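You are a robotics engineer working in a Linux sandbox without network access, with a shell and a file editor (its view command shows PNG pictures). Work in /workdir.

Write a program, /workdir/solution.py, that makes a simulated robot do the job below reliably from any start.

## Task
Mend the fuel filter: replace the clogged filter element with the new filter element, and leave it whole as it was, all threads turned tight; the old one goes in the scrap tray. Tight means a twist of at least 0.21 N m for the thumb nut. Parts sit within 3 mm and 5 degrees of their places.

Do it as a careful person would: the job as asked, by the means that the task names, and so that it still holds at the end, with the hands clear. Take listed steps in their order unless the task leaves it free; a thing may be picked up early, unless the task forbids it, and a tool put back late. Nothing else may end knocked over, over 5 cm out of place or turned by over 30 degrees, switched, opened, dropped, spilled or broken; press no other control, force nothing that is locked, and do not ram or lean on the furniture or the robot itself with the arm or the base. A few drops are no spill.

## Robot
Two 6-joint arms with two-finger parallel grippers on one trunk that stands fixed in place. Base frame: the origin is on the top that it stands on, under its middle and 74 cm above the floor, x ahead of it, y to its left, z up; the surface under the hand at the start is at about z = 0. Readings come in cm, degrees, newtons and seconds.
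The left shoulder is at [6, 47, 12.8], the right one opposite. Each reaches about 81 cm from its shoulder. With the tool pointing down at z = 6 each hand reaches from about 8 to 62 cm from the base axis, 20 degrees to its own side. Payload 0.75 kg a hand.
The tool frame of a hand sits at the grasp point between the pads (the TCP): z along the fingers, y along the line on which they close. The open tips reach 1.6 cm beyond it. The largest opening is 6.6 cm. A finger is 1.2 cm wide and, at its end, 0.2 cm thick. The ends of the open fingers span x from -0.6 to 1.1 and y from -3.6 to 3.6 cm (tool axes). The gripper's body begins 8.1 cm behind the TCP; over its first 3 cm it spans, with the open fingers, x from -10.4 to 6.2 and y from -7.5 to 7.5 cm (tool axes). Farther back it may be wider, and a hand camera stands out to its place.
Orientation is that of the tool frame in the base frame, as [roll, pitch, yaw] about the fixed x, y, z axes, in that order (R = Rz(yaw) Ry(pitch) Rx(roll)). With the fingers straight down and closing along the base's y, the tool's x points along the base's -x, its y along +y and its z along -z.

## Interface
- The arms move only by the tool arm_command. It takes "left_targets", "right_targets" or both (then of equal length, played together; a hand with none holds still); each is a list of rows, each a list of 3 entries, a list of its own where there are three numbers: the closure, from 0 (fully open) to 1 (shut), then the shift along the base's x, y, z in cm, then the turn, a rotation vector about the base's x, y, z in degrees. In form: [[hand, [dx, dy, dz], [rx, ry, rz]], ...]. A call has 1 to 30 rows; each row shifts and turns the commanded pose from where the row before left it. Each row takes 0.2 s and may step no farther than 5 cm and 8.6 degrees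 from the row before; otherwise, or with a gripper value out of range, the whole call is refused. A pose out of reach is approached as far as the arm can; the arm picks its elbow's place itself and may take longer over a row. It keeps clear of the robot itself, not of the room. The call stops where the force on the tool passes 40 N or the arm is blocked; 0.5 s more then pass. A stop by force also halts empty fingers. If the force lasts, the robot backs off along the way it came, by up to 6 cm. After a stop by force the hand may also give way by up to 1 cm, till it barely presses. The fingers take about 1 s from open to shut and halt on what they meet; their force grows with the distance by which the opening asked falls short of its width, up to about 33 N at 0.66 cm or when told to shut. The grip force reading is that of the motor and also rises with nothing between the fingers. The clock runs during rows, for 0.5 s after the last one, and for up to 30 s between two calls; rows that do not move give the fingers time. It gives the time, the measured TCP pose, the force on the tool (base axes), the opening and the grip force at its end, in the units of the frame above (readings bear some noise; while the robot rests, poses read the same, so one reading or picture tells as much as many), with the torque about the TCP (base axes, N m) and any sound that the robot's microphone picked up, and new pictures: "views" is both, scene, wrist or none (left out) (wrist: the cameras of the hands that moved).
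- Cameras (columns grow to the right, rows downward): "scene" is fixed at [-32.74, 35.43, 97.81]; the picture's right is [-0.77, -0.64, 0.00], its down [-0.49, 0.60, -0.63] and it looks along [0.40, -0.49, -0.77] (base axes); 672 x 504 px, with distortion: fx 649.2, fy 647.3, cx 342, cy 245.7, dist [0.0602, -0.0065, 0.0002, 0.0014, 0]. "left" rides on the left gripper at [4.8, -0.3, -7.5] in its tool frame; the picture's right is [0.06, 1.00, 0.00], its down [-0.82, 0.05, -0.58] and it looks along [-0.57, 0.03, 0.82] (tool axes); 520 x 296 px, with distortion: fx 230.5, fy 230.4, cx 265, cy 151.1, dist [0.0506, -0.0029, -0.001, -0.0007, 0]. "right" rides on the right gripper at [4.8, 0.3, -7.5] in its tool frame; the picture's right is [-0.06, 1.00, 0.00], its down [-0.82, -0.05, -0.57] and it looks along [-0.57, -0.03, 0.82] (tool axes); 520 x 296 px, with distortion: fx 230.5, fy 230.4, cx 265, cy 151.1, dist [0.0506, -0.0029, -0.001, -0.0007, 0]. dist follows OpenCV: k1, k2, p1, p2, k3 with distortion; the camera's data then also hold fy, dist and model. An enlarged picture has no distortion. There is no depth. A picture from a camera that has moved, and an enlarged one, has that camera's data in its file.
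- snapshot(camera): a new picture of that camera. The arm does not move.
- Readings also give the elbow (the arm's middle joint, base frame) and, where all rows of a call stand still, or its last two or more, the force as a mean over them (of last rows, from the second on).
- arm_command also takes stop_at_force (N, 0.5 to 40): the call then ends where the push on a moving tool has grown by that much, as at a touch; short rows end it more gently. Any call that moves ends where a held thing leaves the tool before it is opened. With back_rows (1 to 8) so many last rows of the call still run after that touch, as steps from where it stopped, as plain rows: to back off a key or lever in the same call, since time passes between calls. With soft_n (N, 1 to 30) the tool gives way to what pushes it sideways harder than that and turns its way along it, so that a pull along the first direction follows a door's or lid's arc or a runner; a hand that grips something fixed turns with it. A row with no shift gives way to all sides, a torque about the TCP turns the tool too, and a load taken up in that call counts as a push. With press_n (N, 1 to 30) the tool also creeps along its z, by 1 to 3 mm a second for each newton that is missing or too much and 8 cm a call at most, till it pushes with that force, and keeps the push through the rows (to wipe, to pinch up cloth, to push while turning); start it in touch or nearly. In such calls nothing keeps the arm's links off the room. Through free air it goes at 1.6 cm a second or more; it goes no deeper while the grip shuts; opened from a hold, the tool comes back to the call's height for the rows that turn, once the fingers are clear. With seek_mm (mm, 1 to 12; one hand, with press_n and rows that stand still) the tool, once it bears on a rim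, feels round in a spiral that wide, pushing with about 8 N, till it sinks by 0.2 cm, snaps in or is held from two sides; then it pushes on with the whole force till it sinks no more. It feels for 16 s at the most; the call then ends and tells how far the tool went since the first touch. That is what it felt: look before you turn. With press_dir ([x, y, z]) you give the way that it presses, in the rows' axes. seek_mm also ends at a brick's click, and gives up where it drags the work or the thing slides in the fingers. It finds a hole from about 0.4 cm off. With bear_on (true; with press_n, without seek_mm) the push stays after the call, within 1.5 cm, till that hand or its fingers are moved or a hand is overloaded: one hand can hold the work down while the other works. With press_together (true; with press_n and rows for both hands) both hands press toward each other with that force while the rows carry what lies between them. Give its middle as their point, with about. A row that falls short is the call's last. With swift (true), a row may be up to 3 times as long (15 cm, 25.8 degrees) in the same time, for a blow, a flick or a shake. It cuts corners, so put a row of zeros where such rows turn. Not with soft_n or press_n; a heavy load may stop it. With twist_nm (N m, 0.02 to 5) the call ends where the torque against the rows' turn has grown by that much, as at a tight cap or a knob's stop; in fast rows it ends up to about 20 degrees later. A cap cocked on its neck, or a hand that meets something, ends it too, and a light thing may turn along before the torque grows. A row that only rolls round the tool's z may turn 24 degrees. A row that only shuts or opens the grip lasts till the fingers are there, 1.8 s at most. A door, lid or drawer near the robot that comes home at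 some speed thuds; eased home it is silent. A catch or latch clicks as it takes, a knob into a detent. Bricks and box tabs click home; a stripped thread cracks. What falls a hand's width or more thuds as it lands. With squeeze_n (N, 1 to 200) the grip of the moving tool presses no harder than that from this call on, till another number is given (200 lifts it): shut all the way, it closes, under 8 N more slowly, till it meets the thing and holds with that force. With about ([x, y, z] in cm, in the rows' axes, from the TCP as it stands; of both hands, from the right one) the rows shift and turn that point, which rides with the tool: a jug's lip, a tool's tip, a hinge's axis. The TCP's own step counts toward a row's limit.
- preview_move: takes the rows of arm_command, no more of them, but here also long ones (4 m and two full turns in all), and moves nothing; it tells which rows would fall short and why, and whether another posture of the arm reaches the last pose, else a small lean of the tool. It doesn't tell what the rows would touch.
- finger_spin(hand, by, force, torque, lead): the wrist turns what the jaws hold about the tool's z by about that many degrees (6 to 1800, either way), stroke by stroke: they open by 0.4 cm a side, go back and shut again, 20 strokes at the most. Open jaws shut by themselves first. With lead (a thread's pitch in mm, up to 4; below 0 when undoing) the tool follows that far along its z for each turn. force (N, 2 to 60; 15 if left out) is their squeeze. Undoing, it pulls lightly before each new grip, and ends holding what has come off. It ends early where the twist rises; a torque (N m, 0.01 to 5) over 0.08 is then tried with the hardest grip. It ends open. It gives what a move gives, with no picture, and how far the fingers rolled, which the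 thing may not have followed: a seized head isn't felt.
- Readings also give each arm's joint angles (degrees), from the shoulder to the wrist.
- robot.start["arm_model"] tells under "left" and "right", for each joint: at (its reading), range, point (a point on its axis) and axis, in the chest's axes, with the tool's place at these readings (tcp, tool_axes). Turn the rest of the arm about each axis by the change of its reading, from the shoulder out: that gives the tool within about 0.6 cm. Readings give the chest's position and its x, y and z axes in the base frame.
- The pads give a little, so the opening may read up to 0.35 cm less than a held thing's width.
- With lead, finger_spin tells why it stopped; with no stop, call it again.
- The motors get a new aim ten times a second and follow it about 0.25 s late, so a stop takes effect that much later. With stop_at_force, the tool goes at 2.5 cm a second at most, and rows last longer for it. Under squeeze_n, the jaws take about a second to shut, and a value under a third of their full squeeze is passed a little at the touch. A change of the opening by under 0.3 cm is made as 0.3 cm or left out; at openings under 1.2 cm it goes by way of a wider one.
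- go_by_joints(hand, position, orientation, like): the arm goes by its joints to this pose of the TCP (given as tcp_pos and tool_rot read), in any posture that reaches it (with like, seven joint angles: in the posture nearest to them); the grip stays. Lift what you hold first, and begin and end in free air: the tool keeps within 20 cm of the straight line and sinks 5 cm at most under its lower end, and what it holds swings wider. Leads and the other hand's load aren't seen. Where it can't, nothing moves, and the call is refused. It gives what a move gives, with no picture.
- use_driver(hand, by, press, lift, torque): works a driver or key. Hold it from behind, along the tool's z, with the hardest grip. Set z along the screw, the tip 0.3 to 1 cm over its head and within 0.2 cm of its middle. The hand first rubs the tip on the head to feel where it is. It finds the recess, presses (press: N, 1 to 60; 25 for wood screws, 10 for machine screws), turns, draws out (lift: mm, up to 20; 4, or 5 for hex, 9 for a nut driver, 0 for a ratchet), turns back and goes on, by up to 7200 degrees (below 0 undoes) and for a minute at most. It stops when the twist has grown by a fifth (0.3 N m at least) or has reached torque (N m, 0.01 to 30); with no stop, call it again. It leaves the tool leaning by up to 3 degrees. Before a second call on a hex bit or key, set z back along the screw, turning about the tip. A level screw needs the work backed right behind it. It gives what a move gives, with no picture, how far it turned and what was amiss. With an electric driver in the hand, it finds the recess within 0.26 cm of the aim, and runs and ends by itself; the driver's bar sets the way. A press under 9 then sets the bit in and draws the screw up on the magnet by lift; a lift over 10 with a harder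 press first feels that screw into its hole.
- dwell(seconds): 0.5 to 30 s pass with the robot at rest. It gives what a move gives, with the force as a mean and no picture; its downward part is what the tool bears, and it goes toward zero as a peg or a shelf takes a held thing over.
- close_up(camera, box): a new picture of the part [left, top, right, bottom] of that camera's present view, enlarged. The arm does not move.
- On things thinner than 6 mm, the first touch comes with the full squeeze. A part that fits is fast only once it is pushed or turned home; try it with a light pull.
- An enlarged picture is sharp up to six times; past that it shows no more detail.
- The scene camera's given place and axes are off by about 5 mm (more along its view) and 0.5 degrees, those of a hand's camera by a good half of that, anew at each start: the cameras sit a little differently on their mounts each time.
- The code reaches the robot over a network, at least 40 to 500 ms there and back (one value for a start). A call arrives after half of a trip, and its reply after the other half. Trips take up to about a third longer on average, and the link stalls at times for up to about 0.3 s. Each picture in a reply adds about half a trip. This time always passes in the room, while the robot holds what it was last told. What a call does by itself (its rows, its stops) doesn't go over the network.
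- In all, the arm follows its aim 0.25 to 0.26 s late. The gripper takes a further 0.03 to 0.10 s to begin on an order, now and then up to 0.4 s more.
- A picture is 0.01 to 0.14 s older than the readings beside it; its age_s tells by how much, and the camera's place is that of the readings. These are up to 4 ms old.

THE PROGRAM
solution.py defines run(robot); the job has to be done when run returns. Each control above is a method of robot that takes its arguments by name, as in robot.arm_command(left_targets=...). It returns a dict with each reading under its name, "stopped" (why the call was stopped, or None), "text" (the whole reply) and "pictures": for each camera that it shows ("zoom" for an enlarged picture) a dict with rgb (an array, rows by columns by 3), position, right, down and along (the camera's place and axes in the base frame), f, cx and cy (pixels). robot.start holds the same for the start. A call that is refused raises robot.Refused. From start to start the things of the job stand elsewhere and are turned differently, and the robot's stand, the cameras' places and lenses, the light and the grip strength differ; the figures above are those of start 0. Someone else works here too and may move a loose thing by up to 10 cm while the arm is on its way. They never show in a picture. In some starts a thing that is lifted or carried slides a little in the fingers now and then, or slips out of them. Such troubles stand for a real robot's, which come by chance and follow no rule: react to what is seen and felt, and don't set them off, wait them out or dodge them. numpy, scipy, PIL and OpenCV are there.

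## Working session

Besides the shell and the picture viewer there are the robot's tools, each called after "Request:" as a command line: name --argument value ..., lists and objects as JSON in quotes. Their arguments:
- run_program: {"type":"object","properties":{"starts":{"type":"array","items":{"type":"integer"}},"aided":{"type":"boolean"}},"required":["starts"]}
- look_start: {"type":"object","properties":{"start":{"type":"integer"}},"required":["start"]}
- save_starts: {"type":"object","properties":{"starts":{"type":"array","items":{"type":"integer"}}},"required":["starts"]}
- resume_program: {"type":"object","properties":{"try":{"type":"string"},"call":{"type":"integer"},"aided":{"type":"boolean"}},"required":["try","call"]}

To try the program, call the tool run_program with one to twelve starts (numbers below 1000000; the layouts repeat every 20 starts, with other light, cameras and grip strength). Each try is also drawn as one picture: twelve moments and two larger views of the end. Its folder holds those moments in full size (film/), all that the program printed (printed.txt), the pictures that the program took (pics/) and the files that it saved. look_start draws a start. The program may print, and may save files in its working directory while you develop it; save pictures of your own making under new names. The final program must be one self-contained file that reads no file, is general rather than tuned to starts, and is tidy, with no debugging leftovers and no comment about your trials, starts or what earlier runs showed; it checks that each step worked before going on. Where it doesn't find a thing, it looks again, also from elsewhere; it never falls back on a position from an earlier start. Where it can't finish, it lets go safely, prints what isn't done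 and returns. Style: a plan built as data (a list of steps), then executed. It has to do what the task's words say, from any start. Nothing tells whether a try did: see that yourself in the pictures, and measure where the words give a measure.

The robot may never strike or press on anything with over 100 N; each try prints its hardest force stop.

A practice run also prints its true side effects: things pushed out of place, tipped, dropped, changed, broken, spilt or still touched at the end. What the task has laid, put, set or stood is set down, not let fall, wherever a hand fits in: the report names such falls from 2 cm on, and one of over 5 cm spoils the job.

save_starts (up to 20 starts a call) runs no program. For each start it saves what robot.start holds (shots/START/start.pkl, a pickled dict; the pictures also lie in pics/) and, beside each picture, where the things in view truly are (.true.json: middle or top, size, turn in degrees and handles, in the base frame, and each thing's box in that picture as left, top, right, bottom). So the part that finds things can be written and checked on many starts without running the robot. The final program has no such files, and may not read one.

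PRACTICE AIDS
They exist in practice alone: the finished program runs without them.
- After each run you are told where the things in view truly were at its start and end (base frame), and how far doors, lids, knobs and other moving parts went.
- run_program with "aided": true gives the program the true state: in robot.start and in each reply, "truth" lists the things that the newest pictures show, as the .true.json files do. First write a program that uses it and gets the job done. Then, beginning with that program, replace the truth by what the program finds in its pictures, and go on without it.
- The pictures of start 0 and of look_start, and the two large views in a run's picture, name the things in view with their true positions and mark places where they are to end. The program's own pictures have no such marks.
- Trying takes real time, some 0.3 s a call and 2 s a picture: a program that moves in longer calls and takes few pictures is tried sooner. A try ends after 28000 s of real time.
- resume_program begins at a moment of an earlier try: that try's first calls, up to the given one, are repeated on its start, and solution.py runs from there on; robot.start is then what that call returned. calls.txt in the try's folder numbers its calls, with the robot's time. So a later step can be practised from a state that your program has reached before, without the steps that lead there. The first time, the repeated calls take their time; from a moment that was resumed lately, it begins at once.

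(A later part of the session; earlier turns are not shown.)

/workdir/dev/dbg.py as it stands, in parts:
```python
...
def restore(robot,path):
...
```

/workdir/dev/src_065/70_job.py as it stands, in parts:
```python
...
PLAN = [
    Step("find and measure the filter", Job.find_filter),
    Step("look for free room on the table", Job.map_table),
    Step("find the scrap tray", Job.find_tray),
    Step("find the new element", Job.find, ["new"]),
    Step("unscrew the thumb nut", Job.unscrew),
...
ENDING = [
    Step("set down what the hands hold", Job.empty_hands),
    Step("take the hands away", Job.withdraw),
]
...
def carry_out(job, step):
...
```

```bash
cd /workdir && cat src/65_nut.py src/70_job.py; cat build.sh; cat dev/dbg.py
```

```text
# ---------------------------------------------------------------- the thread

PITCH = 0.125
STROKE = 145.0  # the wrist rolls this far to either side
TIGHT = 0.33  # N m, with a margin over the 0.21 asked
MOST_STROKES = 16


class Thread:
    """The thumb nut on its stud, and the hand that turns it."""

    def __init__(self, hand, nut):
        self.hand, self.arm, self.nut = hand, hand.arm, nut
        self.turned = 0.0  # how many degrees the nut is off its seat
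        self.length = None  # at how many degrees it came off
        self.free = []  # torque readings with the nut running free

    def twist(self):
        """The torque against turning home."""
        return self.arm.value("moment")[2]

    def regrip(self, roll):
        """Open, wind the wrist back to roll, centre the hand and shut."""
        self.arm.grip(self.nut.upright.width + 1.8)
        self.hand.check(self.arm.roll(roll - self.arm.rolled()))
        place = self.hand.filter[:3, 3] + (0, 0, self.nut.seat + PITCH * np.clip(self.turned, 0, 2400) / 360)
        self.hand.settle(shift(*place) @ turn(z=yaw_of(self.arm.pose())) @ inv(self.nut.upright.hold), 0.1)
        self.hand.shut_on(self.nut, self.nut.upright)

    def comes_off(self):
        """Pull lightly at the nut. If the thread holds it, the hand stops pulling."""
        start = self.arm.pose()
        self.hand.move(shift(z=0.9) @ start, 0.2)
        if self.arm.pose()[2, 3] - start[2, 3] > 0.45 and self.arm.value("width") > self.nut.upright.width - 0.35:
            return True
        self.arm.relax()
        return False

    def undo(self):
        """Unscrew the nut and lift it off."""
        self.hand.approach(self.nut, self.nut.upright, rolls=[0])
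        for _ in range(MOST_STROKES):
            self.regrip(STROKE)
            self.hand.check(self.arm.roll(-30, 5) and self.arm.roll(30 - 2 * STROKE))
            self.turned += 2 * STROKE
            if self.turned > 1200 and self.comes_off():
                self.turned = self.length = self.length or self.turned
                self.hand.lift(self.nut, self.nut.upright)
                return
        raise Trouble("the thumb nut does not come off")

    def start(self):
        """Set the held nut on the stud and turn it until the thread has taken it."""
        hand, entry = self.hand, 1.0
        for _ in range(3):
            target = hand.offer(hand.filter @ shift(z=STUD_TOP - 0.5), entry, rolls=[-STROKE])
            skew = inv(hand.grip.hold) @ hand.hold
            if lean(skew) > 7 or norm(apply(skew, (0, 0, 1))[:2]) > 0.35:
                hand.grip = hand.grip._replace(tilt=None)
                raise Trouble("the thumb nut sits askew in the fingers")
            hand.insert(target, entry, 0.3)
            ran = self.arm.roll(2 * STROKE, 12, twist_nm=0.2)
            hand.check(True)
            self.free = [self.twist()]
            if not ran or not self.comes_off():
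                self.length = self.length or self.turned
                self.nut.state, hand.part, self.turned = ON_FILTER, None, self.length - 2 * STROKE
                if not ran:
                    raise Trouble("the thumb nut binds on the thread")
                return
        raise Trouble("the thread does not take the thumb nut")

    def do_up(self):
        """Run the nut down, at first in whole strokes, then in short steps until it is tight."""
        while self.turned > 2 * STROKE + 450:
            self.regrip(-STROKE)
            ran = self.arm.roll(2 * STROKE, twist_nm=0.15)
            self.turned = self.turned - 2 * STROKE if ran else 0.0
            self.free += [self.twist()] * ran
        for _ in range(MOST_STROKES):
            self.regrip(-STROKE)
            self.turned, twist = self.turned - 2 * STROKE, 0.0
            while self.arm.rolled() < STROKE or (twist > 0.1 and self.arm.rolled() < STROKE + 20):
                self.hand.check(self.arm.roll(2 if twist > 0.1 else 8, 4.1, rest=2))
                twist = self.twist() - np.median(self.free)
                if twist > TIGHT:
                    return
                if twist < 0.1:
                    self.free.append(self.twist())
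        raise Trouble("the thumb nut does not get tight")


# ---------------------------------------------------------------- the job

TURNED = [turn(z=yaw) for yaw in range(0, 180, 15)]
MOST_MOVES = 6


class Job:
    """The steps of the job. Each may be run again after a Trouble, and goes on from how things stand."""

    def __init__(self, robot):
        link = Link(robot)
        self.scene = Camera(link)
        self.bench = Bench(self.scene.lens["along"])
        self.hands = [Hand(link, side, self.bench) for side in ("left", "right")]
        self.main, self.thread = None, None

    def make_way(self, hand=None):
        """Park all hands but this one."""
        for other in self.hands:
            if other is not hand:
                other.park()

    def use(self, hand):
        """Get a hand ready for fine work."""
        self.make_way(hand)
        if hand.filter is None:
            hand.calibrate()
        return hand

    def nearest(self, point):
        """The hand that holds something; else a measured one that is near enough; else the nearer one."""
        def rank(hand):
            distance = norm(point[:2] - hand.arm.shoulder[:2])
            return hand.part is None, hand.filter is None or distance > 63, distance

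        return min(self.hands, key=rank)

    # ---- finding

    def round_filter(self):
        """Pictures of the table on all sides of the filter."""
        for back, roll in ((6, 90), (6, -90), (24, 0)):
            self.use(self.main).watch(self.bench.filter[:3, 3], back, 27, roll)
            yield self.main.look()

    def from_above(self, place):
        """A picture of the table round a place, if a hand can take one."""
        hand = self.use(self.nearest(place[:3, 3]))
        if hand.vantage((*place[:2, 3], 0), 10, 22) is not None:
            hand.watch((*place[:2, 3], 0), 10, 22)
            yield hand.look()

    def outlooks(self, near=None):
        """Pictures of the table from ever more places."""
        if near is not None:
            yield from self.from_above(near)
        self.make_way()
        yield self.scene.look()
        if self.main:
            yield from self.round_filter()
        for (radius, angle), hand in product(((28, 85), (40, 50), (28, 0)), self.hands):
            yaw = -angle * np.sign(hand.arm.shoulder[1])
            for roll in (110, 0, -110):
                self.make_way(hand)
                hand.travel(hand_pose(hand.arm.shoulder * (1, 1, 0) + radius * heading(yaw) + 31 * UP, yaw + roll))
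                yield hand.look()
            yield self.scene.look()

    def find_filter(self):
        for view in self.outlooks():
            found = matches(view, FILTER_PIECES, TURNED[::2])
            if found and found[0].score > 0.45:
                self.bench.filter = found[0].pose
                try:
                    self.main = self.use(self.nearest(self.bench.filter[:3, 3]))
                except Trouble as trouble:
                    print(f"Looking for the filter again: {trouble}")
                    continue
                self.thread = Thread(self.main, self.bench.parts["nut"])
                if view.pose is self.scene.stand:
                    self.scene.correct(*(apply(pose, (0, 0, 7)) for pose in (found[0].pose, self.bench.filter)))
                    view.pose = self.scene.stand
                    self.bench.table.add(view)
                return
        raise Trouble("the filter was not found")

    def map_table(self):
        for view in self.round_filter():
            self.bench.table.add(view)

    def sees_tray(self, view):
        found = [match for match in matches(view, TRAY_PIECES, TURNED) if match.score > 0.38]
        if found:
            self.bench.tray = found[0].pose
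        return bool(found)

    def find_tray(self):
        """Find the tray, and measure its pose from above."""
        bench = self.bench
        for view in self.outlooks(bench.tray):
            if self.sees_tray(view) and any(map(self.sees_tray, self.from_above(bench.tray))):
                if bench.tray_home is None:
                    bench.tray_home = bench.tray
                return
        raise Trouble("the scrap tray was not found")

    def clues(self, part):
        """The points at which a lost part may be. Faint ones, and those that may be on the board, come last."""
        bench, later = self.bench, []
        perch = apply(bench.filter, (0, 0, part.seat + part.shape.height / 2))
        if part.pose is not None and apart(part.pose, bench.filter) < 12:
            yield perch
        for view in self.outlooks(part.pose):
            found = [Match(match.score - 0.04 * np.clip(-bench.table.room(match.pose[:3, 3]), 0, 5), match.pose)
                     for match in matches(view, part.pieces, part.rests(45), bench.pieces())]
            good = [match for match in distinct(found) if match.score > 0.4 and bench.behind(match.pose[:3, 3]) < BOARD]
            yield from [part.middle(match.pose) for match in good[:2]]
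            later += found
        yield perch
        yield from [part.middle(match.pose) for match in distinct(later)[:12]]

    def sees_part(self, part, near):
        hand = self.nearest(near)
        try:
            return hand.vantage(near) is not None and self.use(hand).inspect(part, near)
        except Trouble as trouble:
            print(f"Looking elsewhere for the {part.name}: {trouble}")
            return False

    def find(self, key):
        """Look for a part until a hand has seen it from close by."""
        part, tried = self.bench.parts[key], []
        part.state = LOST
        for near in self.clues(part):
            if all(norm(near - other) > 2.5 for other in tried):
                tried.append(near)
                if self.sees_part(part, near):
                    if apart(part.pose, self.bench.tray) < 17:  # it may have fallen against the tray
                        self.find_tray()
                    return
        raise Trouble(f"the {part.name} was not found")

    # ---- moving parts

    def next_move(self, part, goals, suits):
        """The hand, grip and place of the first move on the easiest way that brings a part to one of the goals.

        The last move is made with a hand and a grip that suit. Before that, the part may be set down and taken anew.
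        """
        holds = [(hand, grip) for hand in self.hands for grip in part.grips]

        def efforts(place):
            poses = {hand: hand.alike(part, place) for hand in self.hands}
            stances = [hand.stance(part, poses[hand], grip) for hand, grip in holds]
            return [stance.effort + (hand.filter is None) / 2 if stance else np.inf
                    for stance, (hand, _) in zip(stances, holds)]

        if part.state == IN_HAND:
            holds = [(hand, hand.grip) for hand in self.hands if hand.part is part] + holds
            table = [[0] + [np.inf] * (len(holds) - 1)]
        else:
            table = [efforts(part.pose if part.state == LOOSE else self.bench.filter @ shift(z=part.seat))]
        table += [np.where([suits(*hold) for hold in holds], efforts(goal), np.inf) for goal in goals]
        places = [None] + goals
        if np.min(np.add(table[0], table[1:])) > 14:
            postures = [pose for lean in (0, 90) for pose in part.postures(lean, 45)]
            stops = [spot @ posture for spot in self.bench.free_spots(5, 9) for posture in postures]
            table, places = table + [efforts(stop) for stop in stops], places + stops
        pairs = np.array(table)[:, None] + np.array(table)
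        totals, nexts, _ = dijkstra(pairs.min(2) + 8, indices=range(1, len(goals) + 1), min_only=True,
                                    return_predecessors=True)
        if np.isinf(totals[0]):
            return self.makeshift_move(part)
        return *holds[pairs[0, nexts[0]].argmin()], places[nexts[0]]

    def makeshift_move(self, part):
        """A hand, a grip and a free place for a part that lies where no proper grip gets at it."""
        stops = self.bench.resting_places(part)
        ways = [(hand.stance(part, hand.alike(part, part.pose), grip), hand, grip)
                for hand, grip in product(self.hands, part.makeshifts) if part.state == LOOSE]
        for stance, hand, grip in sorted((way for way in ways if way[0]), key=lambda way: way[0].effort):
            for stop in stops:
                there = hand.stance(part, hand.alike(part, stop), grip)
                if there and there.effort < stance.effort + 3:
                    return hand, grip, stop
        raise Trouble(f"no hand can move the {part.name}")

    def fetch(self, key, goals, suits=lambda hand, grip: True):
        """Get a part into a hand so that it can be put at one of the goals(). Returns that hand and that goal."""
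        part = self.bench.parts[key]
        for _ in range(MOST_MOVES):
            if part.state == LOST:
                self.find(key)
            if key == "nut":
                self.unscrew()
            places = goals()
            hand, grip, place = self.next_move(part, places, suits)
            measured = hand.filter is not None
            self.use(hand)
            if not measured:
                continue
            if part.state != IN_HAND:
                hand.take(part, grip)
            if any(place is goal for goal in places):
                return hand, place
            hand.set_down(place)
            hand.inspect(part, part.middle(part.pose))
        raise Trouble(f"the {part.name} could not be brought into the right grip")

    # ---- the steps

    def unscrew(self):
        if self.bench.parts["nut"].state == ON_FILTER:
            self.use(self.main)
            self.thread.undo()

    def set_aside(self, key):
        part, main = self.bench.parts[key], self.main

        def handy_spot():
            for spot in self.bench.free_spots():
                if 20 < norm(spot[:2, 3] - main.arm.shoulder[:2]) < 50:
                    if main.stance(part, main.alike(part, spot, range(-45, 46, 15)), part.upright):
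                        return [spot]
            raise Trouble(f"there is no room for the {part.name}")

        if part.state == LOST:
            self.find(key)
        if part.state != LOOSE or self.bench.on_filter(part.pose) or self.bench.in_tray(part.middle(part.pose)):
            hand, spot = self.fetch(key, handy_spot)
            hand.set_down(spot)
            if part.state == LOST or not hand.measure(part, 1.0):
                part.state = LOST
                raise Trouble(f"the {part.name} is not where it was set down")

    def scrap(self, key):
        part = self.bench.parts[key]

        def tray_spots():
            spots = [self.bench.tray @ shift(x, 0, TRAY_FLOOR) for x in (0, 1.5, -1.5)]
            return spots + [spots[0] @ pose for pose in part.postures(90, 90)]

        def scrapped():
            return part.state == LOOSE and self.bench.in_tray(part.middle(part.pose), 2.0)

        self.find_tray()
        try:
            hand, spot = self.fetch(key, tray_spots)
        except Trouble:
            if scrapped():
                return
            raise
        hand.set_down(spot)
        self.find_tray()
        if not hand.measure(part, 2.0):
            self.find(key)
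        if not scrapped():
            raise Trouble(f"the {part.name} is not in the tray")

    def mount(self, key):
        part = self.bench.parts[key]
        hand, _ = self.fetch(key, lambda: [self.bench.filter @ shift(z=part.seat)],
                             lambda hand, grip: 0 <= grip.tilt <= 30)
        entry = STUD_TOP + 0.8 - part.seat
        hand.insert(hand.offer(hand.filter @ shift(z=part.seat), entry), entry, 0.55)
        hand.let_go(ON_FILTER)
        if not hand.seated(part):
            part.state = LOST
            raise Trouble(f"the {part.name} does not sit as it should")

    def start_nut(self):
        self.fetch("nut", lambda: [self.bench.filter @ shift(z=STUD_TOP)],
                   lambda hand, grip: hand is self.main and grip.tilt == 0)
        self.thread.start()

    def tighten(self):
        nut = self.bench.parts["nut"]
        if nut.state != ON_FILTER:
            self.start_nut()
        if apart(self.main.arm.pose(), self.main.filter) > 1:
            self.main.approach(nut, nut.upright, rolls=[0])
        self.thread.do_up()
        self.main.arm.grip(OPEN_WIDTH)
        if not self.main.seated(nut):
            raise Trouble("the thumb nut is not down on the cover")

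    def put_tray_back(self):
        """Draw the tray back to its place if a falling part has pushed it."""
        bench = self.bench
        for _ in range(3):
            self.find_tray()
            swung = wrap(4 * change(bench.tray, bench.tray_home)[5]) / 4
            if apart(bench.tray, bench.tray_home) < 3.2 and abs(swung) < 25:
                return
            self.find("old")
            goal = frame(bench.tray[:3, :3], bench.tray_home[:3, 3]) @ turn(z=swung)
            ways = [(hand, *way) for hand in self.hands for way in hand.tray_ways(goal)]
            if ways:
                hand, start, end = min(ways, key=lambda way: way[1].effort + way[2].effort)
                self.use(hand).slide(start.pose, end.pose)
        raise Trouble("the scrap tray is out of place")

    def empty_hands(self):
        for key, part in self.bench.parts.items():
            if part.state == IN_HAND:
                hand, place = self.fetch(key, lambda: self.bench.resting_places(part))
                hand.set_down(place)

    def withdraw(self):
        for hand in self.hands:
            if not hand.part:
                hand.arm.grip(OPEN_WIDTH)
                hand.park()


Step = namedtuple("Step", "title action parts", defaults=[()])

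PLAN = [
    Step("find and measure the filter", Job.find_filter),
    Step("look for free room on the table", Job.map_table),
    Step("find the scrap tray", Job.find_tray),
    Step("find the new element", Job.find, ["new"]),
    Step("unscrew the thumb nut", Job.unscrew),
    Step("set the thumb nut aside", Job.set_aside, ["nut"]),
    Step("set the cover aside", Job.set_aside, ["cover"]),
    Step("put the clogged element in the scrap tray", Job.scrap, ["old"]),
    Step("put the new element in", Job.mount, ["new"]),
    Step("put the cover on", Job.mount, ["cover"]),
    Step("start the thumb nut on its thread", Job.start_nut),
    Step("turn the thumb nut tight", Job.tighten),
    Step("see that the scrap tray is in its place", Job.put_tray_back),
]
ENDING = [
    Step("set down what the hands hold", Job.empty_hands),
    Step("take the hands away", Job.withdraw),
]
ATTEMPTS = 8


def carry_out(job, step):
    for _ in range(ATTEMPTS):
        try:
            step.action(job, *step.parts)
            return True
        except (Trouble, ValueError) as trouble:
            print(f"{step.title}: {trouble}")
    return False


def run(robot):
    job, left = Job(robot), list(PLAN)
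    while left and carry_out(job, left[0]):
        left.pop(0)
    left += [step for step in ENDING if not carry_out(job, step)]
    if left:
        print("Not done:", "; ".join(step.title for step in left))
    else:
        print("Done: the filter is whole and tight with the new element, and the old one is in the scrap tray.")
cd /workdir; cat src/*.py dev/dbg.py "$@" > solution.py; python3 -m py_compile solution.py
import time as _time, pickle as _pickle, os as _os, io as _io
_LOG=open('log.txt','a'); np.set_printoptions(precision=2,suppress=True,linewidth=220)
_L={}
_print=print
def log(*a): _print(f"[{_L['link'].reply['clock']:.0f}s #{_L.get('n',0)}]" if 'link' in _L else '',*[round(float(x),2) if isinstance(x,(float,np.floating)) else x for x in a],file=_LOG,flush=True)
def print(*a): log('PRINT',*a); _print(*a)
_call=Link.call
def _c(self,name,**k):
    _L['link']=self; _L['n']=_L.get('n',0)+1
    try: r=_call(self,name,**k)
    except Trouble: _L['n']-=1; raise
    if r.get('stopped'): log('STOPPED',name,r['stopped'])
    for key in r:
        if 'sound' in key or 'heard' in key: log('SOUND',key,r[key])
    if 'reach' in r['text'] or 'would meet' in r['text']: log('TEXT',[l for l in r['text'].split('\n') if 'reach' in l or 'would meet' in l])
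    if name in('close_up','snapshot'): _L['pic']=_L['n']; _L['npic']=_L.get('npic',0)+1
    return r
Link.call=_c
_View=View.__init__
def _vi(self,*a): _View(self,*a); self.n=_L.get('pic',0); self.truth=_L['link'].reply.get('truth') if 'link' in _L else None
View.__init__=_vi
_fit=fit
def _shapes(): return {id(v):k for k,v in globals().items() if isinstance(v,(Lathe,Flat))}
def fit(view,model,pose,freedom,pivot,search=0.0,reach=0.4,others=()):
    f=_fit(view,model,pose,freedom,pivot,search,reach,others)
    _L['fit']=f; _L['d']=change(pose@pivot,f.pose@pivot); _L.setdefault('fits',[]).append((round(float(f.support),2),_L['d'].round(2).tolist()))
    if _L.get('nosave'): return f
    _os.makedirs('fits',exist_ok=True); _L['k']=_L.get('k',0)+1; name=f"fits/{view.n:03d}_{_L['k']:03d}"
    im=np.ascontiguousarray(view.rgb[...,::-1]); rows=outline(view,model,f.pose,others)
    if len(rows):
        px,n=in_picture(view,rows,f.pose); off,cl=nearest_edges(view,px,n,rows[:,9],2.0); ok=view.shows(px)
        for p,o,c in zip(px[ok],off[ok],cl[ok]): cv2.circle(im,(int(round(p[0])),int(round(p[1]))),1,(0,255,0) if c>.15 and abs(o)<1.3 else (0,0,255),-1)
    cv2.putText(im,f'{name[5:]} {f.support:.2f} {f.count}',(80,12),0,.4,(255,0,255)); cv2.imwrite(name+'.jpg',im)
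    names=_shapes()
    _pickle.dump(dict(pic=view.n,cam=view.pose,K=view.matrix,dist=view.distortion,blind=np.packbits(view.blind>0),model=[(names.get(id(s),'F'),z) for s,z in model],pose=pose,freedom=freedom,pivot=pivot,search=search,reach=reach,
        others=[(names.get(id(s)),p) for s,p in others],out=f.pose,support=f.support,truth=view.truth),open(name+'.pkl','wb'))
    return f
def truth(name):
    for t in _L['link'].reply.get('truth',[]):
        if t['name']==name: return t
_NAMES={'thumb nut':'thumb nut','cover':'filter cover','clogged element':'clogged filter element','new element':'new filter element'}
def _tr(part):
    t=truth(_NAMES[part.name])
    return 'true -' if not t else f"true {t['centre']} tilt {t.get('tilt')} yaw {t.get('yaw')}"
def _ps(part,pose): return f"{part.middle(pose)} lean {lean(pose):.0f} to {bearing(pose[:3,2]):.0f}"
def _wrap(cls,name,after=None,before=None):
    f=getattr(cls,name)
    def g(self,*a,**k):
        if before: before(self,*a,**k)
        r=f(self,*a,**k)
        if after: after(self,r,*a,**k)
        return r
    setattr(cls,name,g)
_seen={}
def _watch(self,r,name,**k):
    if 'truth' in r and name in('snapshot','close_up'):
        for t in r['truth']:
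            c=np.array(t.get('centre',t.get('top'))); o=_seen.get(t['name']); _seen[t['name']]=c
            if o is not None and norm(c-o)>.25 and t['name'] not in [_NAMES[h.part.name] for h in _L['job'].hands if h.part]: log('   TRUTH moved',t['name'],o,'->',c,'tilt',t.get('tilt'))
_wrap(Link,'call',_watch)
def _job(self,r,robot):
    _L['job']=self; _L['link']=self.scene.link
    for t in robot.start.get('truth',[]): _seen[t['name']]=np.array(t.get('centre',t.get('top')))
_wrap(Job,'__init__',_job)
def _globals(): return {k:v for k,v in globals().items() if isinstance(v,(Lathe,Flat)) or (isinstance(v,type) and k in('Job','Bench','Table','Part','Hand','Arm','Camera','Link','Thread','Grip')) or k.endswith('_PIECES')}
def save_state(job):
    ids={id(v):k for k,v in _globals().items()}; ids[id(job.scene.link.robot)]='robot'
    class P(_pickle.Pickler):
        def persistent_id(s,o): return ids.get(id(o))
    P(open(f"state_{_L.get('n',0)}.pkl",'wb')).dump(job)
def restore(robot,path):
    Bench.rear=1
    G=dict(_globals(),robot=robot)
    class U(_pickle.Unpickler):
        def persistent_load(s,k): return G[k]
    job=U(open(path,'rb')).load(); job.scene.link.reply.update(robot.start); _L['job']=job; _L['link']=job.scene.link; _L['n']=int(path.split('_')[-1][:-4])
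    for h in job.hands: h.arm.__dict__.setdefault("given_mount",h.arm.mount); h.__dict__.setdefault("barred",[]); h.arm.__dict__.setdefault("hemmed_in",False)
    for k,p in make_parts().items():
        q=job.bench.parts[k]; q.leans,q.perches,q.grips,q.upright,q.makeshifts=p.leans,p.perches,p.grips,p.upright,p.makeshifts
    return job
_co=carry_out
def carry_out(job,step):
    log('=====',step.title)
    try: save_state(job)
    except Exception as e: log('no state',e)
    return _co(job,step)
def _fs(): return f"sup {_L['fit'].support:.2f} d {_L['d']}"
_wrap(Calibration,'add_filter',lambda s,r,v,f: log('  cal filter',round(f.support,2),f.count,'state',s.state,'misfit',abs(s.misfit(s.state)[21:]).max()))
_wrap(Calibration,'add_fingers',lambda s,r,v,f: log('  cal fingers',_fs()))
_wrap(Hand,'calibrate',lambda s,r: log(' calibrated',s.arm.side,s.filter[:3,3],yaw_of(s.filter),'true',(truth('filter cover') or {}).get('centre')))
_wrap(Hand,'measure',lambda s,r,p,d: log('  measure',p.name,d,r,max(_L['fits'][-2:]),_ps(p,p.pose),_tr(p)))
_wrap(Hand,'measure_hold',lambda s,r: log('  hold',s.part.name,[f[0] for f in _L['fits'][-3:]],'d',change(s.grip.hold@inv(s.grip.hold)@shift(z=PINCH),s.hold@inv(s.grip.hold)@shift(z=PINCH)),_ps(s.part,s.arm.pose()@s.hold),_tr(s.part)))
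_wrap(Hand,'seated',lambda s,r,p: log('  seated',p.name,r,_L['fits'][-2:],_tr(p)))
_wrap(Hand,'travel',lambda s,r,g: log('  travel',s.arm.side,g[:3,3],'tilt',round(180-lean(g)),'j6',round(s.arm.joints()[5]),'err',change(g,s.arm.pose())))
_wrap(Hand,'settle',lambda s,r,g,w=0: log('  settle',change(g,s.arm.pose()),'F',s.arm.value('contact_force')))
_wrap(Hand,'shut_on',lambda s,r,p,h: log(' closed',p.name,s.arm.value('width'),s.arm.value('grip_force')))
_wrap(Hand,'release',lambda s,r,st: log(' released',r.name,st,_ps(r,r.pose)))
def _nm(s,r,part,goals,suits): log(' next move',part.name,r[0].arm.side,'grip tilt',r[1].tilt,'w',r[1].width,'to',_ps(part,r[2]),'goal' if any(r[2] is g for g in goals) else 'STOP',f"cpu {_time.process_time()-_L['t0']:.1f}")
_wrap(Job,'next_move',_nm,lambda *a:_L.update(t0=_time.process_time()))
def _lo(s,g,*a,**k): _L['lo']=(g,[])
def _lo2(s,r,g,*a,**k):
    R=np.array(_L.pop('lo')[1]); log('  advance ->',r,'n',len(R),'end',R[-1,:3],'Fz',R[:,5].round().astype(int).tolist(),'Fxy',R[-1,3:5])
_wrap(Hand,'advance',_lo2,_lo)
def _fo(s,r,*a,**k):
    if 'lo' in _L: _L['lo'][1].append(np.r_[change(_L['lo'][0],s.pose())[:3],s.value('contact_force')])
_wrap(Arm,'follow',_fo)
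def _ro(s,r,angle,*a,**k):
    if s.closure==1: log('  roll',round(angle),'j6',round(s.joints()[5]),s.pose()[:3,3],'lean',np.degrees(s.pose()[:2,2]),'F',s.value('contact_force'),'Mz',float(s.value('moment')[2]),'w',s.value('width'))
_wrap(Arm,'roll',_ro)
_wrap(Thread,'comes_off',lambda s,r: log('  comes off',r,s.arm.pose()[2,3]))
_wrap(Job,'find_tray',lambda s,r,*a: log(' tray',s.bench.tray[:3,3],yaw_of(s.bench.tray),[(truth('scrap') or {}).get(k) for k in('top','yaw')]))
def _map(s,r):
    cv2.imwrite('table.png',cv2.resize(s.bench.table.bare[::-1,::-1]*255,None,fx=2,fy=2,interpolation=0))
_wrap(Job,'map_table',_map)
_ma=matches
def matches(view,pieces,postures,*a,**k):
    r=_ma(view,pieces,postures,*a,**k)
    if len(a)<2: log('  matches',[(round(float(m.score),2),m.pose[:2,3].round(1).tolist()) for m in r[:3]])
    return r
_ju=judge
def judge(views,part,guess,*a):
    _L['nosave']=True; r=_ju(views,part,guess,*a); _L['nosave']=False; _L.setdefault('ju',[]).append((r.score,guess,r.pose,[f[0] for f in _L['fits'][-3:]],(views,part,guess,*a))); return r
def _ins(s,r,p,n):
    J=sorted(_L.pop('ju',[]),key=lambda j:-j[0]); shown=[]
    for j in J:
        if len(shown)<3 and all(lean(inv(j[2])@o)>30 for o in shown):
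            shown.append(j[2]); log('   judge',_ps(p,j[2]),'score',j[0],j[3])
    if J: _ju(*J[0][4])
    if J: _pickle.dump(dict(views=[(v.n,v.pose,np.packbits(v.blind>0)) for v in J[0][4][0]],part=p.name,near=n,perched=J[0][4][3],filter=s.filter,truth=truth(_NAMES[p.name]),known=s.bench.pieces(),best=J[0][2]),open(f"inspect_{_L['n']}.pkl",'wb'))
    log(' inspected',p.name,n,r,_ps(p,p.pose) if r else '',_tr(p))
_wrap(Hand,'inspect',_ins)

PLAN[:]=[st._replace(action=getattr(Job,st.action.__name__)) for st in PLAN]
```

```bash
cd /workdir && ls runs/066_start3112/ | head -40; grep -n "=====\|PRINT\|STOPPED" runs/066_start3112/log.txt | tail -40; cat dev/stress.py
```

```text
calls.txt
film
film.png
fits
inspect_129.pkl
inspect_138.pkl
inspect_161.pkl
inspect_171.pkl
inspect_203.pkl
inspect_216.pkl
inspect_303.pkl
inspect_313.pkl
inspect_363.pkl
inspect_48.pkl
inspect_547.pkl
log.txt
pics
printed.txt
solution.py
state_0.pkl
state_121.pkl
state_138.pkl
state_16.pkl
state_216.pkl
state_23.pkl
state_266.pkl
state_27.pkl
state_432.pkl
state_48.pkl
state_496.pkl
state_550.pkl
table.png
1:[0s #0] ===== find and measure the filter
18:[40s #16] ===== look for free room on the table
22:[57s #23] ===== find the scrap tray
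28:[67s #27] ===== find the new element
51:[112s #48] ===== unscrew the thumb nut
97:[244s #121] ===== set the thumb nut aside
102:[251s #123] PRINT set the thumb nut aside: the thumb nut slipped out of the fingers
120:[314s #138] ===== set the cover aside
129:[344s #155] PRINT set the cover aside: the cover slipped out of the fingers
180:[616s #216] ===== put the clogged element in the scrap tray
204:[692s #266] ===== put the new element in
217:[733s #294] PRINT put the new element in: the new element slipped out of the fingers
278:[966s #432] ===== put the cover on
297:[1035s #496] ===== start the thumb nut on its thread
299:[1050s #498] STOPPED arm_command stopped in row 28 (left hand): the force on the tool passed its limit at 47 N (the readings are from after the stop); the commanded pose is now the measured one
300:[1050s #498] PRINT start the thumb nut on its thread: the left arm was stopped
302:[1065s #502] STOPPED arm_command stopped in row 2 (left hand): the arm was blocked (hand on something outside); the commanded pose is now the measured one
303:[1065s #502] PRINT start the thumb nut on its thread: the left arm was stopped
305:[1075s #504] STOPPED arm_command stopped in row 15 (left hand): the force on the tool passed its limit at 56 N (the readings are from after the stop); the commanded pose is now the measured one
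306:[1075s #504] PRINT start the thumb nut on its thread: the left arm was stopped
308:[1085s #506] STOPPED arm_command stopped in row 12 (left hand): the force on the tool passed its limit at 51 N (the readings are from after the stop); the commanded pose is now the measured one
309:[1085s #506] PRINT start the thumb nut on its thread: the left arm was stopped
311:[1096s #508] STOPPED arm_command stopped in row 13 (left hand): the arm was blocked (hand on something outside); the commanded pose is now the measured one
312:[1096s #508] PRINT start the thumb nut on its thread: the left arm was stopped
316:[1117s #515] STOPPED arm_command stopped in row 3 (left hand): the arm was blocked (hand on something outside); the commanded pose is now the measured one
317:[1117s #515] PRINT start the thumb nut on its thread: the left arm was stopped
324:[1149s #534] PRINT start the thumb nut on its thread: the fingers met something on their way to the thumb nut
337:[1211s #550] STOPPED arm_command stopped in row 13 (left hand): the force on the tool passed its limit at 56 N (the readings are from after the stop); the commanded pose is now the measured one
338:[1211s #550] PRINT start the thumb nut on its thread: the left arm was stopped
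339:[1211s #550] ===== set down what the hands hold
340:[1211s #550] ===== take the hands away
342:[1224s #554] PRINT Not done: start the thumb nut on its thread; turn the thumb nut tight; see that the scrap tray is in its place
# stress: open the fingers at random moments of a carry
_S=dict(left=3,d=None,rng=None)
def _arm_drop(s,part,grip):
    if _S['rng'] is None: _S['rng']=np.random.default_rng(int(abs(s.arm.offsets).sum()*1e6)%2**31)
    r=_S['rng']; _S['d']=None
    if _S['left'] and r.random()<0.45: _S['d']=r.uniform(2.5,14) if r.random()<0.45 else r.uniform(10,45)
_wrap(Hand,'lift',None,_arm_drop)
_wrap(Hand,'advance',None,lambda *a,**k:_S.update(d=None))
_send=Arm.send
def _s(self,rows,**o):
    h=[h for h in _L['job'].hands if h.arm is self and h.part] if 'job' in _L else []
    if h and _S['d'] is not None:
        for k,row in enumerate(rows):
            _S['d']-=norm(row[1])
            if _S['d']<0:
                c=float(np.clip(1-(h[0].grip.width+1.2)/OPEN_WIDTH,0,1)); _S['d']=None; _S['left']-=1
                _send(self,rows[:k]+[[c,r[1],r[2]] for r in rows[k:k+2]]+[[c,[0,0,0],[0,0,0]]]*2)
                log('DROP',h[0].part.name,_ps(h[0].part,self.pose()@h[0].hold),'filter',h[0].filter[:2,3])
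                self.aim=self.holding(self.joints()); self.emptied=True; return False
    return _send(self,rows,**o)
Arm.send=_s
_wrap(Hand,'move',lambda s,r,g,p=0: log('  pull',s.arm.value('contact_force')) if p==0.2 else None)
```

```bash
cd /workdir && cat > dev/t25.py <<'E'
def run(robot):
    job=restore(robot,'/workdir/runs/066_start3112/state_496.pkl')
    for step in PLAN[10:]+ENDING: carry_out(job,step)
E
./build.sh dev/t25.py && sed -n 494,499p runs/066_start3112/calls.txt | cut -c1-200
```

```text
494 1032.3 s arm_command
495 1035.1 s arm_command
496 1035.2 s close_up
497 1043.7 s arm_command
498 1049.8 s arm_command
499 1056.9 s arm_command
```

Request:
resume_program --try "066_start3112" --call 496 --aided true

```text
start 3112: the program ran to its end; ended at 1396 s after 225 calls; force stops 0; side effects: none; picture: runs/067_start3112/film.png
truly, at the start (base frame, cm): new filter element middle [22.3, -18.3, 4.1], turned -85.0 degrees; filter cover middle [27.0, 5.0, 9.7], turned -90.0 degrees; thumb nut middle [27.0, 5.0, 13.5], turned -90.0 degrees; scrap top [30.0, 26.0, 0.4], turned -90.0 degrees; scrap tray middle [30.0, 26.0, 1.8], turned -90.0 degrees; leaflet middle [54.0, 6.6, 13.3], turned -101.0 degrees; valve pack middle [29.4, 41.0, 1.1], turned 180.0 degrees; ball bearing middle [3.4, 9.0, 0.7], turned -97.0 degrees
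truly, at the end (base frame, cm): filter cover middle [27.0, 5.0, 9.7], turned -34.0 degrees; thumb nut middle [27.0, 5.0, 13.5], turned 131.0 degrees; clogged filter element middle [30.6, 27.2, 4.5], turned -58.0 degrees; scrap top [30.0, 26.0, 0.4], turned -90.0 degrees; valve pack middle [29.4, 41.0, 1.1], turned 180.0 degrees; scrap tray middle [30.0, 26.0, 1.8], turned -90.0 degrees; duct tape middle [59.0, -50.0, 2.4], turned -30.0 degrees
```

```bash
cd /workdir && cat runs/067_start3112/printed.txt; grep -v "settle\|roll" runs/067_start3112/log.txt | cut -c1-220 | head -60
```

```text
[1035s #496] ===== start the thumb nut on its thread
[1035s #496]  next move thumb nut left grip tilt -60 w 3.1 to [13.5  13.5   1.61] lean 90 to 135 STOP cpu 7.3
[1049s #498]   travel left [11.38  1.5   7.48] tilt 30 j6 -101 err [-0.01  0.02  0.2   0.1   0.54 -0.35]
[1053s #500]   measure thumb nut 2.5 True (0.96, [0.05, -0.04, 0.02, -0.01, 0.03, -0.27]) [7.75 0.16 1.63] lean 90 to 19 true [8.5, 0.2, 1.6] tilt 90 yaw -71.0
[1054s #502]   measure thumb nut 0.8 True (0.9, [0.05, 0.01, 0.03, -0.1, 0.29, -0.1]) [7.8  0.16 1.66] lean 90 to 19 true [8.5, 0.2, 1.6] tilt 90 yaw -71.0
[1062s #511]   advance -> None n 9 end [-0.04 -0.01 -0.1 ] Fz [1, 1, 2, 2, 1, 1, 2, 0, 1] Fxy [-0.3  0.5]
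[1062s #512]   measure thumb nut 0.6 True (0.95, [-0.01, 0.03, -0.05, -0.15, 0.44, -0.24]) [7.79 0.19 1.61] lean 90 to 19 true [8.5, 0.2, 1.6] tilt 90 yaw -71.0
[1066s #517]  closed thumb nut 3.02 32.7
[1078s #520]   travel left [12.74 14.26  5.85] tilt 30 j6 81 err [-0.13 -0.19 -0.02 -0.13 -0.11  0.08]
[1082s #522]   hold thumb nut [0.98, 0.97, 0.97] d [ 0.07  0.    0.16 -0.08 -0.37 -0.14] [13.31 13.    4.78] lean 91 to 135 true [13.9, 13.1, 4.6] tilt 90 yaw 45.0
[1090s #531]   advance -> 0.01 n 7 end [ 0.11 -0.28  0.01] Fz [0, 1, 0, 0, 0, 2, 12] Fxy [-0.9  4.5]
[1092s #533]  released thumb nut 1 [13.66 13.16  1.68] lean 91 to 135
[1101s #536]   travel left [21.96 16.64 19.61] tilt 0 j6 -92 err [ 0.07 -0.11  0.1  -0.47  0.03  0.07]
[1101s #537]    TRUTH moved thumb nut [13.9 13.1  4.6] -> [14.3 13.3  1.6] tilt 90
[1105s #538]   travel left [11.67 21.94 19.61] tilt 0 j6 3 err [ 0.22  0.11  0.12  0.09 -0.7  -0.08]
[1109s #540]   travel left [ 4.67 12.72 19.61] tilt 0 j6 98 err [ 0.   -0.08  0.14 -0.08  0.19  0.17]
[1109s #541]    judge [13.48 13.29  1.61] lean 90 to 135 score 0.92 [0.83, 0.94, 0.97]
[1109s #541]    judge [13.1  13.66  1.61] lean 90 to -45 score 0.56 [0.48, 0.59, 0.56]
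[1109s #541]    judge [13.51 13.54  1.61] lean 90 to 171 score 0.4 [0.39, 0.29, 0.41]
[1109s #541]  inspected thumb nut [13.66 13.16  1.61] True [13.48 13.29  1.61] lean 90 to 135 true [14.3, 13.3, 1.6] tilt 90 yaw 45.0
[1109s #541]  next move thumb nut left grip tilt -40 w 3.1 to [13.5 24.   0.9] lean 0 to 0 STOP cpu 7.7
[1125s #543]   travel left [ 9.58 17.2   5.79] tilt 50 j6 136 err [-0.24 -0.03 -0.21  0.04  0.41 -0.55]
[1128s #545]   measure thumb nut 2.5 True (0.89, [0.26, -0.05, 0.04, 0.34, 0.34, -0.17]) [13.74 13.24  1.65] lean 90 to 135 true [14.3, 13.3, 1.6] tilt 90 yaw 45.0
[1131s #549]   measure thumb nut 0.8 True (0.8, [-0.13, 0.09, 0.09, 0.29, 0.29, 0.34]) [13.61 13.33  1.74] lean 90 to 135 true [14.3, 13.3, 1.6] tilt 90 yaw 45.0
[1138s #558]   advance -> None n 9 end [-0.08 -0.15 -0.09] Fz [1, 0, 1, 0, 2, 1, 1, 1, 2] Fxy [0. 1.]
[1138s #559]   measure thumb nut 0.6 True (0.9, [0.11, -0.06, -0.08, 0.13, 0.13, 0.54]) [13.72 13.27  1.66] lean 90 to 136 true [14.3, 13.3, 1.6] tilt 90 yaw 45.0
[1144s #565]  closed thumb nut 3.04 32.9
[1156s #568]   travel left [13.54 23.23  5.54] tilt 40 j6 -6 err [-0.15 -0.1  -0.01 -0.71  1.28  0.23]
[1160s #570]   hold thumb nut [1.0, 1.0, 1.0] d [ 0.03 -0.    0.11 -0.    0.79 -0.  ] [13.02 23.81  4.1 ] lean 3 to 17 true [13.7, 23.9, 4.3] tilt 4 yaw -13.0
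[1166s #577]   advance -> -0.16 n 6 end [ 0.1   0.07 -0.16] Fz [0, 1, 0, 0, 0, 5] Fxy [ 0.6 -2.5]
[1168s #579]  released thumb nut 1 [13.62 24.11  0.75] lean 0 to -138
[1174s #581]   travel left [21.54 28.4  18.9 ] tilt 0 j6 -98 err [ 0.07  0.22  0.14  0.21 -0.53  0.47]
[1174s #582]    TRUTH moved thumb nut [13.7 23.9  4.3] -> [14.3 24.2  0.9] tilt 0
[1179s #583]   travel left [10.78 32.65 18.9 ] tilt 0 j6 2 err [-0.03  0.19  0.12  0.35  0.15 -0.12]
[1183s #585]   travel left [ 4.72 22.79 18.9 ] tilt 0 j6 104 err [-0.1   0.15 -0.02 -0.34  0.61 -0.19]
[1183s #586]    judge [13.67 23.96  0.9 ] lean 1 to -159 score 0.91 [0.91, 0.91, 0.91]
[1183s #586]    judge [13.59 23.7   1.61] lean 90 to 86 score 0.4 [0.41, 0.44, 0.38]
[1183s #586]    judge [13.63 24.51  1.61] lean 90 to -91 score 0.38 [0.37, 0.42, 0.39]
[1183s #586]  inspected thumb nut [13.62 24.11  0.9 ] True [13.59 24.09  0.9 ] lean 1 to -121 true [14.3, 24.2, 0.9] tilt 0 yaw -13.0
[1183s #586]  next move thumb nut left grip tilt 0 w 3.1 to [26.26  4.91 14.8 ] lean 0 to 0 goal cpu 0.5
[1192s #588]   travel left [13.52 23.98  7.  ] tilt 1 j6 4 err [ 0.07  0.04 -0.1   0.69  0.19  0.15]
[1195s #590]   measure thumb nut 2.5 True (0.77, [0.12, -0.11, -0.09, -0.07, 0.05, 0.0]) [13.71 23.98  0.81] lean 1 to -121 true [14.3, 24.2, 0.9] tilt 0 yaw -13.0
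[1196s #592]   measure thumb nut 0.8 True (0.9, [0.01, 0.03, 0.09, 0.28, -0.1, 0.01]) [13.72 24.02  0.9 ] lean 1 to -120 true [14.3, 24.2, 0.9] tilt 0 yaw -13.0
[1202s #599]   advance -> None n 7 end [ 0.02  0.06 -0.03] Fz [2, 2, 1, 1, 1, 1, 1] Fxy [ 0.  -0.4]
[1202s #600]   measure thumb nut 0.6 True (0.86, [0.03, -0.04, -0.01, -0.58, 0.17, -0.04]) [13.74 23.98  0.88] lean 1 to -121 true [14.3, 24.2, 0.9] tilt 0 yaw -13.0
[1206s #604]  closed thumb nut 3.11 32.7
[1221s #607]   travel left [26.17  4.85 17.85] tilt 0 j6 147 err [ 0.18  0.23  0.1  -0.52 -0.21  0.02]
[1224s #609]   hold thumb nut [0.98, 0.82, 0.93] d [0.09 0.   0.11 0.19 0.24 0.  ] [26.3   5.11 16.58] lean 1 to 112 true [27.1, 5.1, 16.6] tilt 1 yaw 139.0
[1229s #614]   advance -> -0.02 n 3 end [ 0.02  0.09 -0.02] Fz [0, 0, 6] Fxy [1.2 2.2]
[1237s #617]   comes off False 15.63
[1237s #617] ===== turn the thumb nut tight
[1243s #621]  closed thumb nut 3.02 33.1
[1254s #628]  closed thumb nut 3.09 32.7
[1265s #634]  closed thumb nut 3.09 33.0
[1275s #639]  closed thumb nut 3.02 32.8
[1284s #644]  closed thumb nut 3.08 32.7
[1294s #649]  closed thumb nut 3.08 32.9
[1352s #690]  closed thumb nut 3.02 32.8
[1384s #713]   travel left [24.01  9.36 21.  ] tilt 0 j6 2 err [ 0.02 -0.03  0.17  0.11  0.22 -0.52]
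[1384s #714]    TRUTH moved thumb nut [27.1  5.1 16.6] -> [27.   5.  13.5] tilt 0
```

View /workdir/runs/067_start3112/film.png

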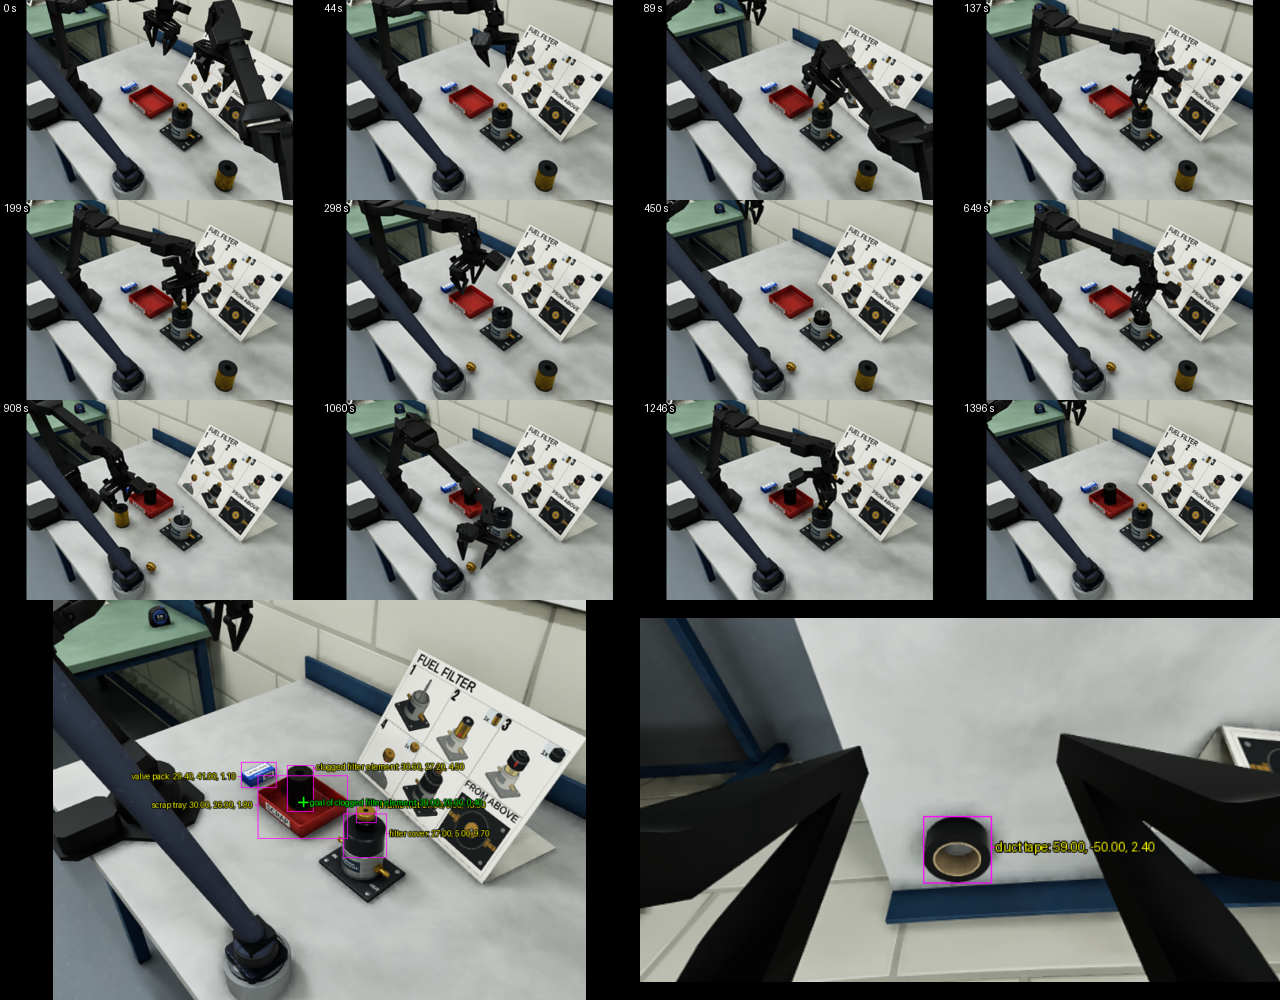

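```bash
cd /workdir && cat dev/at.sh; timeout 550 dev/at.sh "13,5:19 27,5:1 12,-10:0" 2>&1 | tail -15
```

```text
#!/bin/bash
# at.sh "x,y:start ..."
cd /workdir
printf '%s\n' $1 | xargs -P2 -I{} bash -c 'a={}; echo "${a%:*} $(AT=${a%:*} timeout 200 python3 dev/mock.py ${a#*:} 2>&1 | sed -E "s/ [0-9]+ calls [0-9]+ pics,//" | cut -c1-330)"'
27,5 1 769s leaflet 9.0 pole 0.0 cpu 13 call calr (15,16) l0 (14,2) l0 (30,28) r20 l0 l0
13,5 19 780s leaflet 9.0 pole 0.0 cpu 13 call calr (26,15) l0 (0,18) r10 (10,-18) l0 l0 l0
12,-10 0 716s leaflet 9.0 pole 0.0 cpu 12 calr (0,-21) r0 (26,-20) r20 (15,10) r0 r0 r0
```

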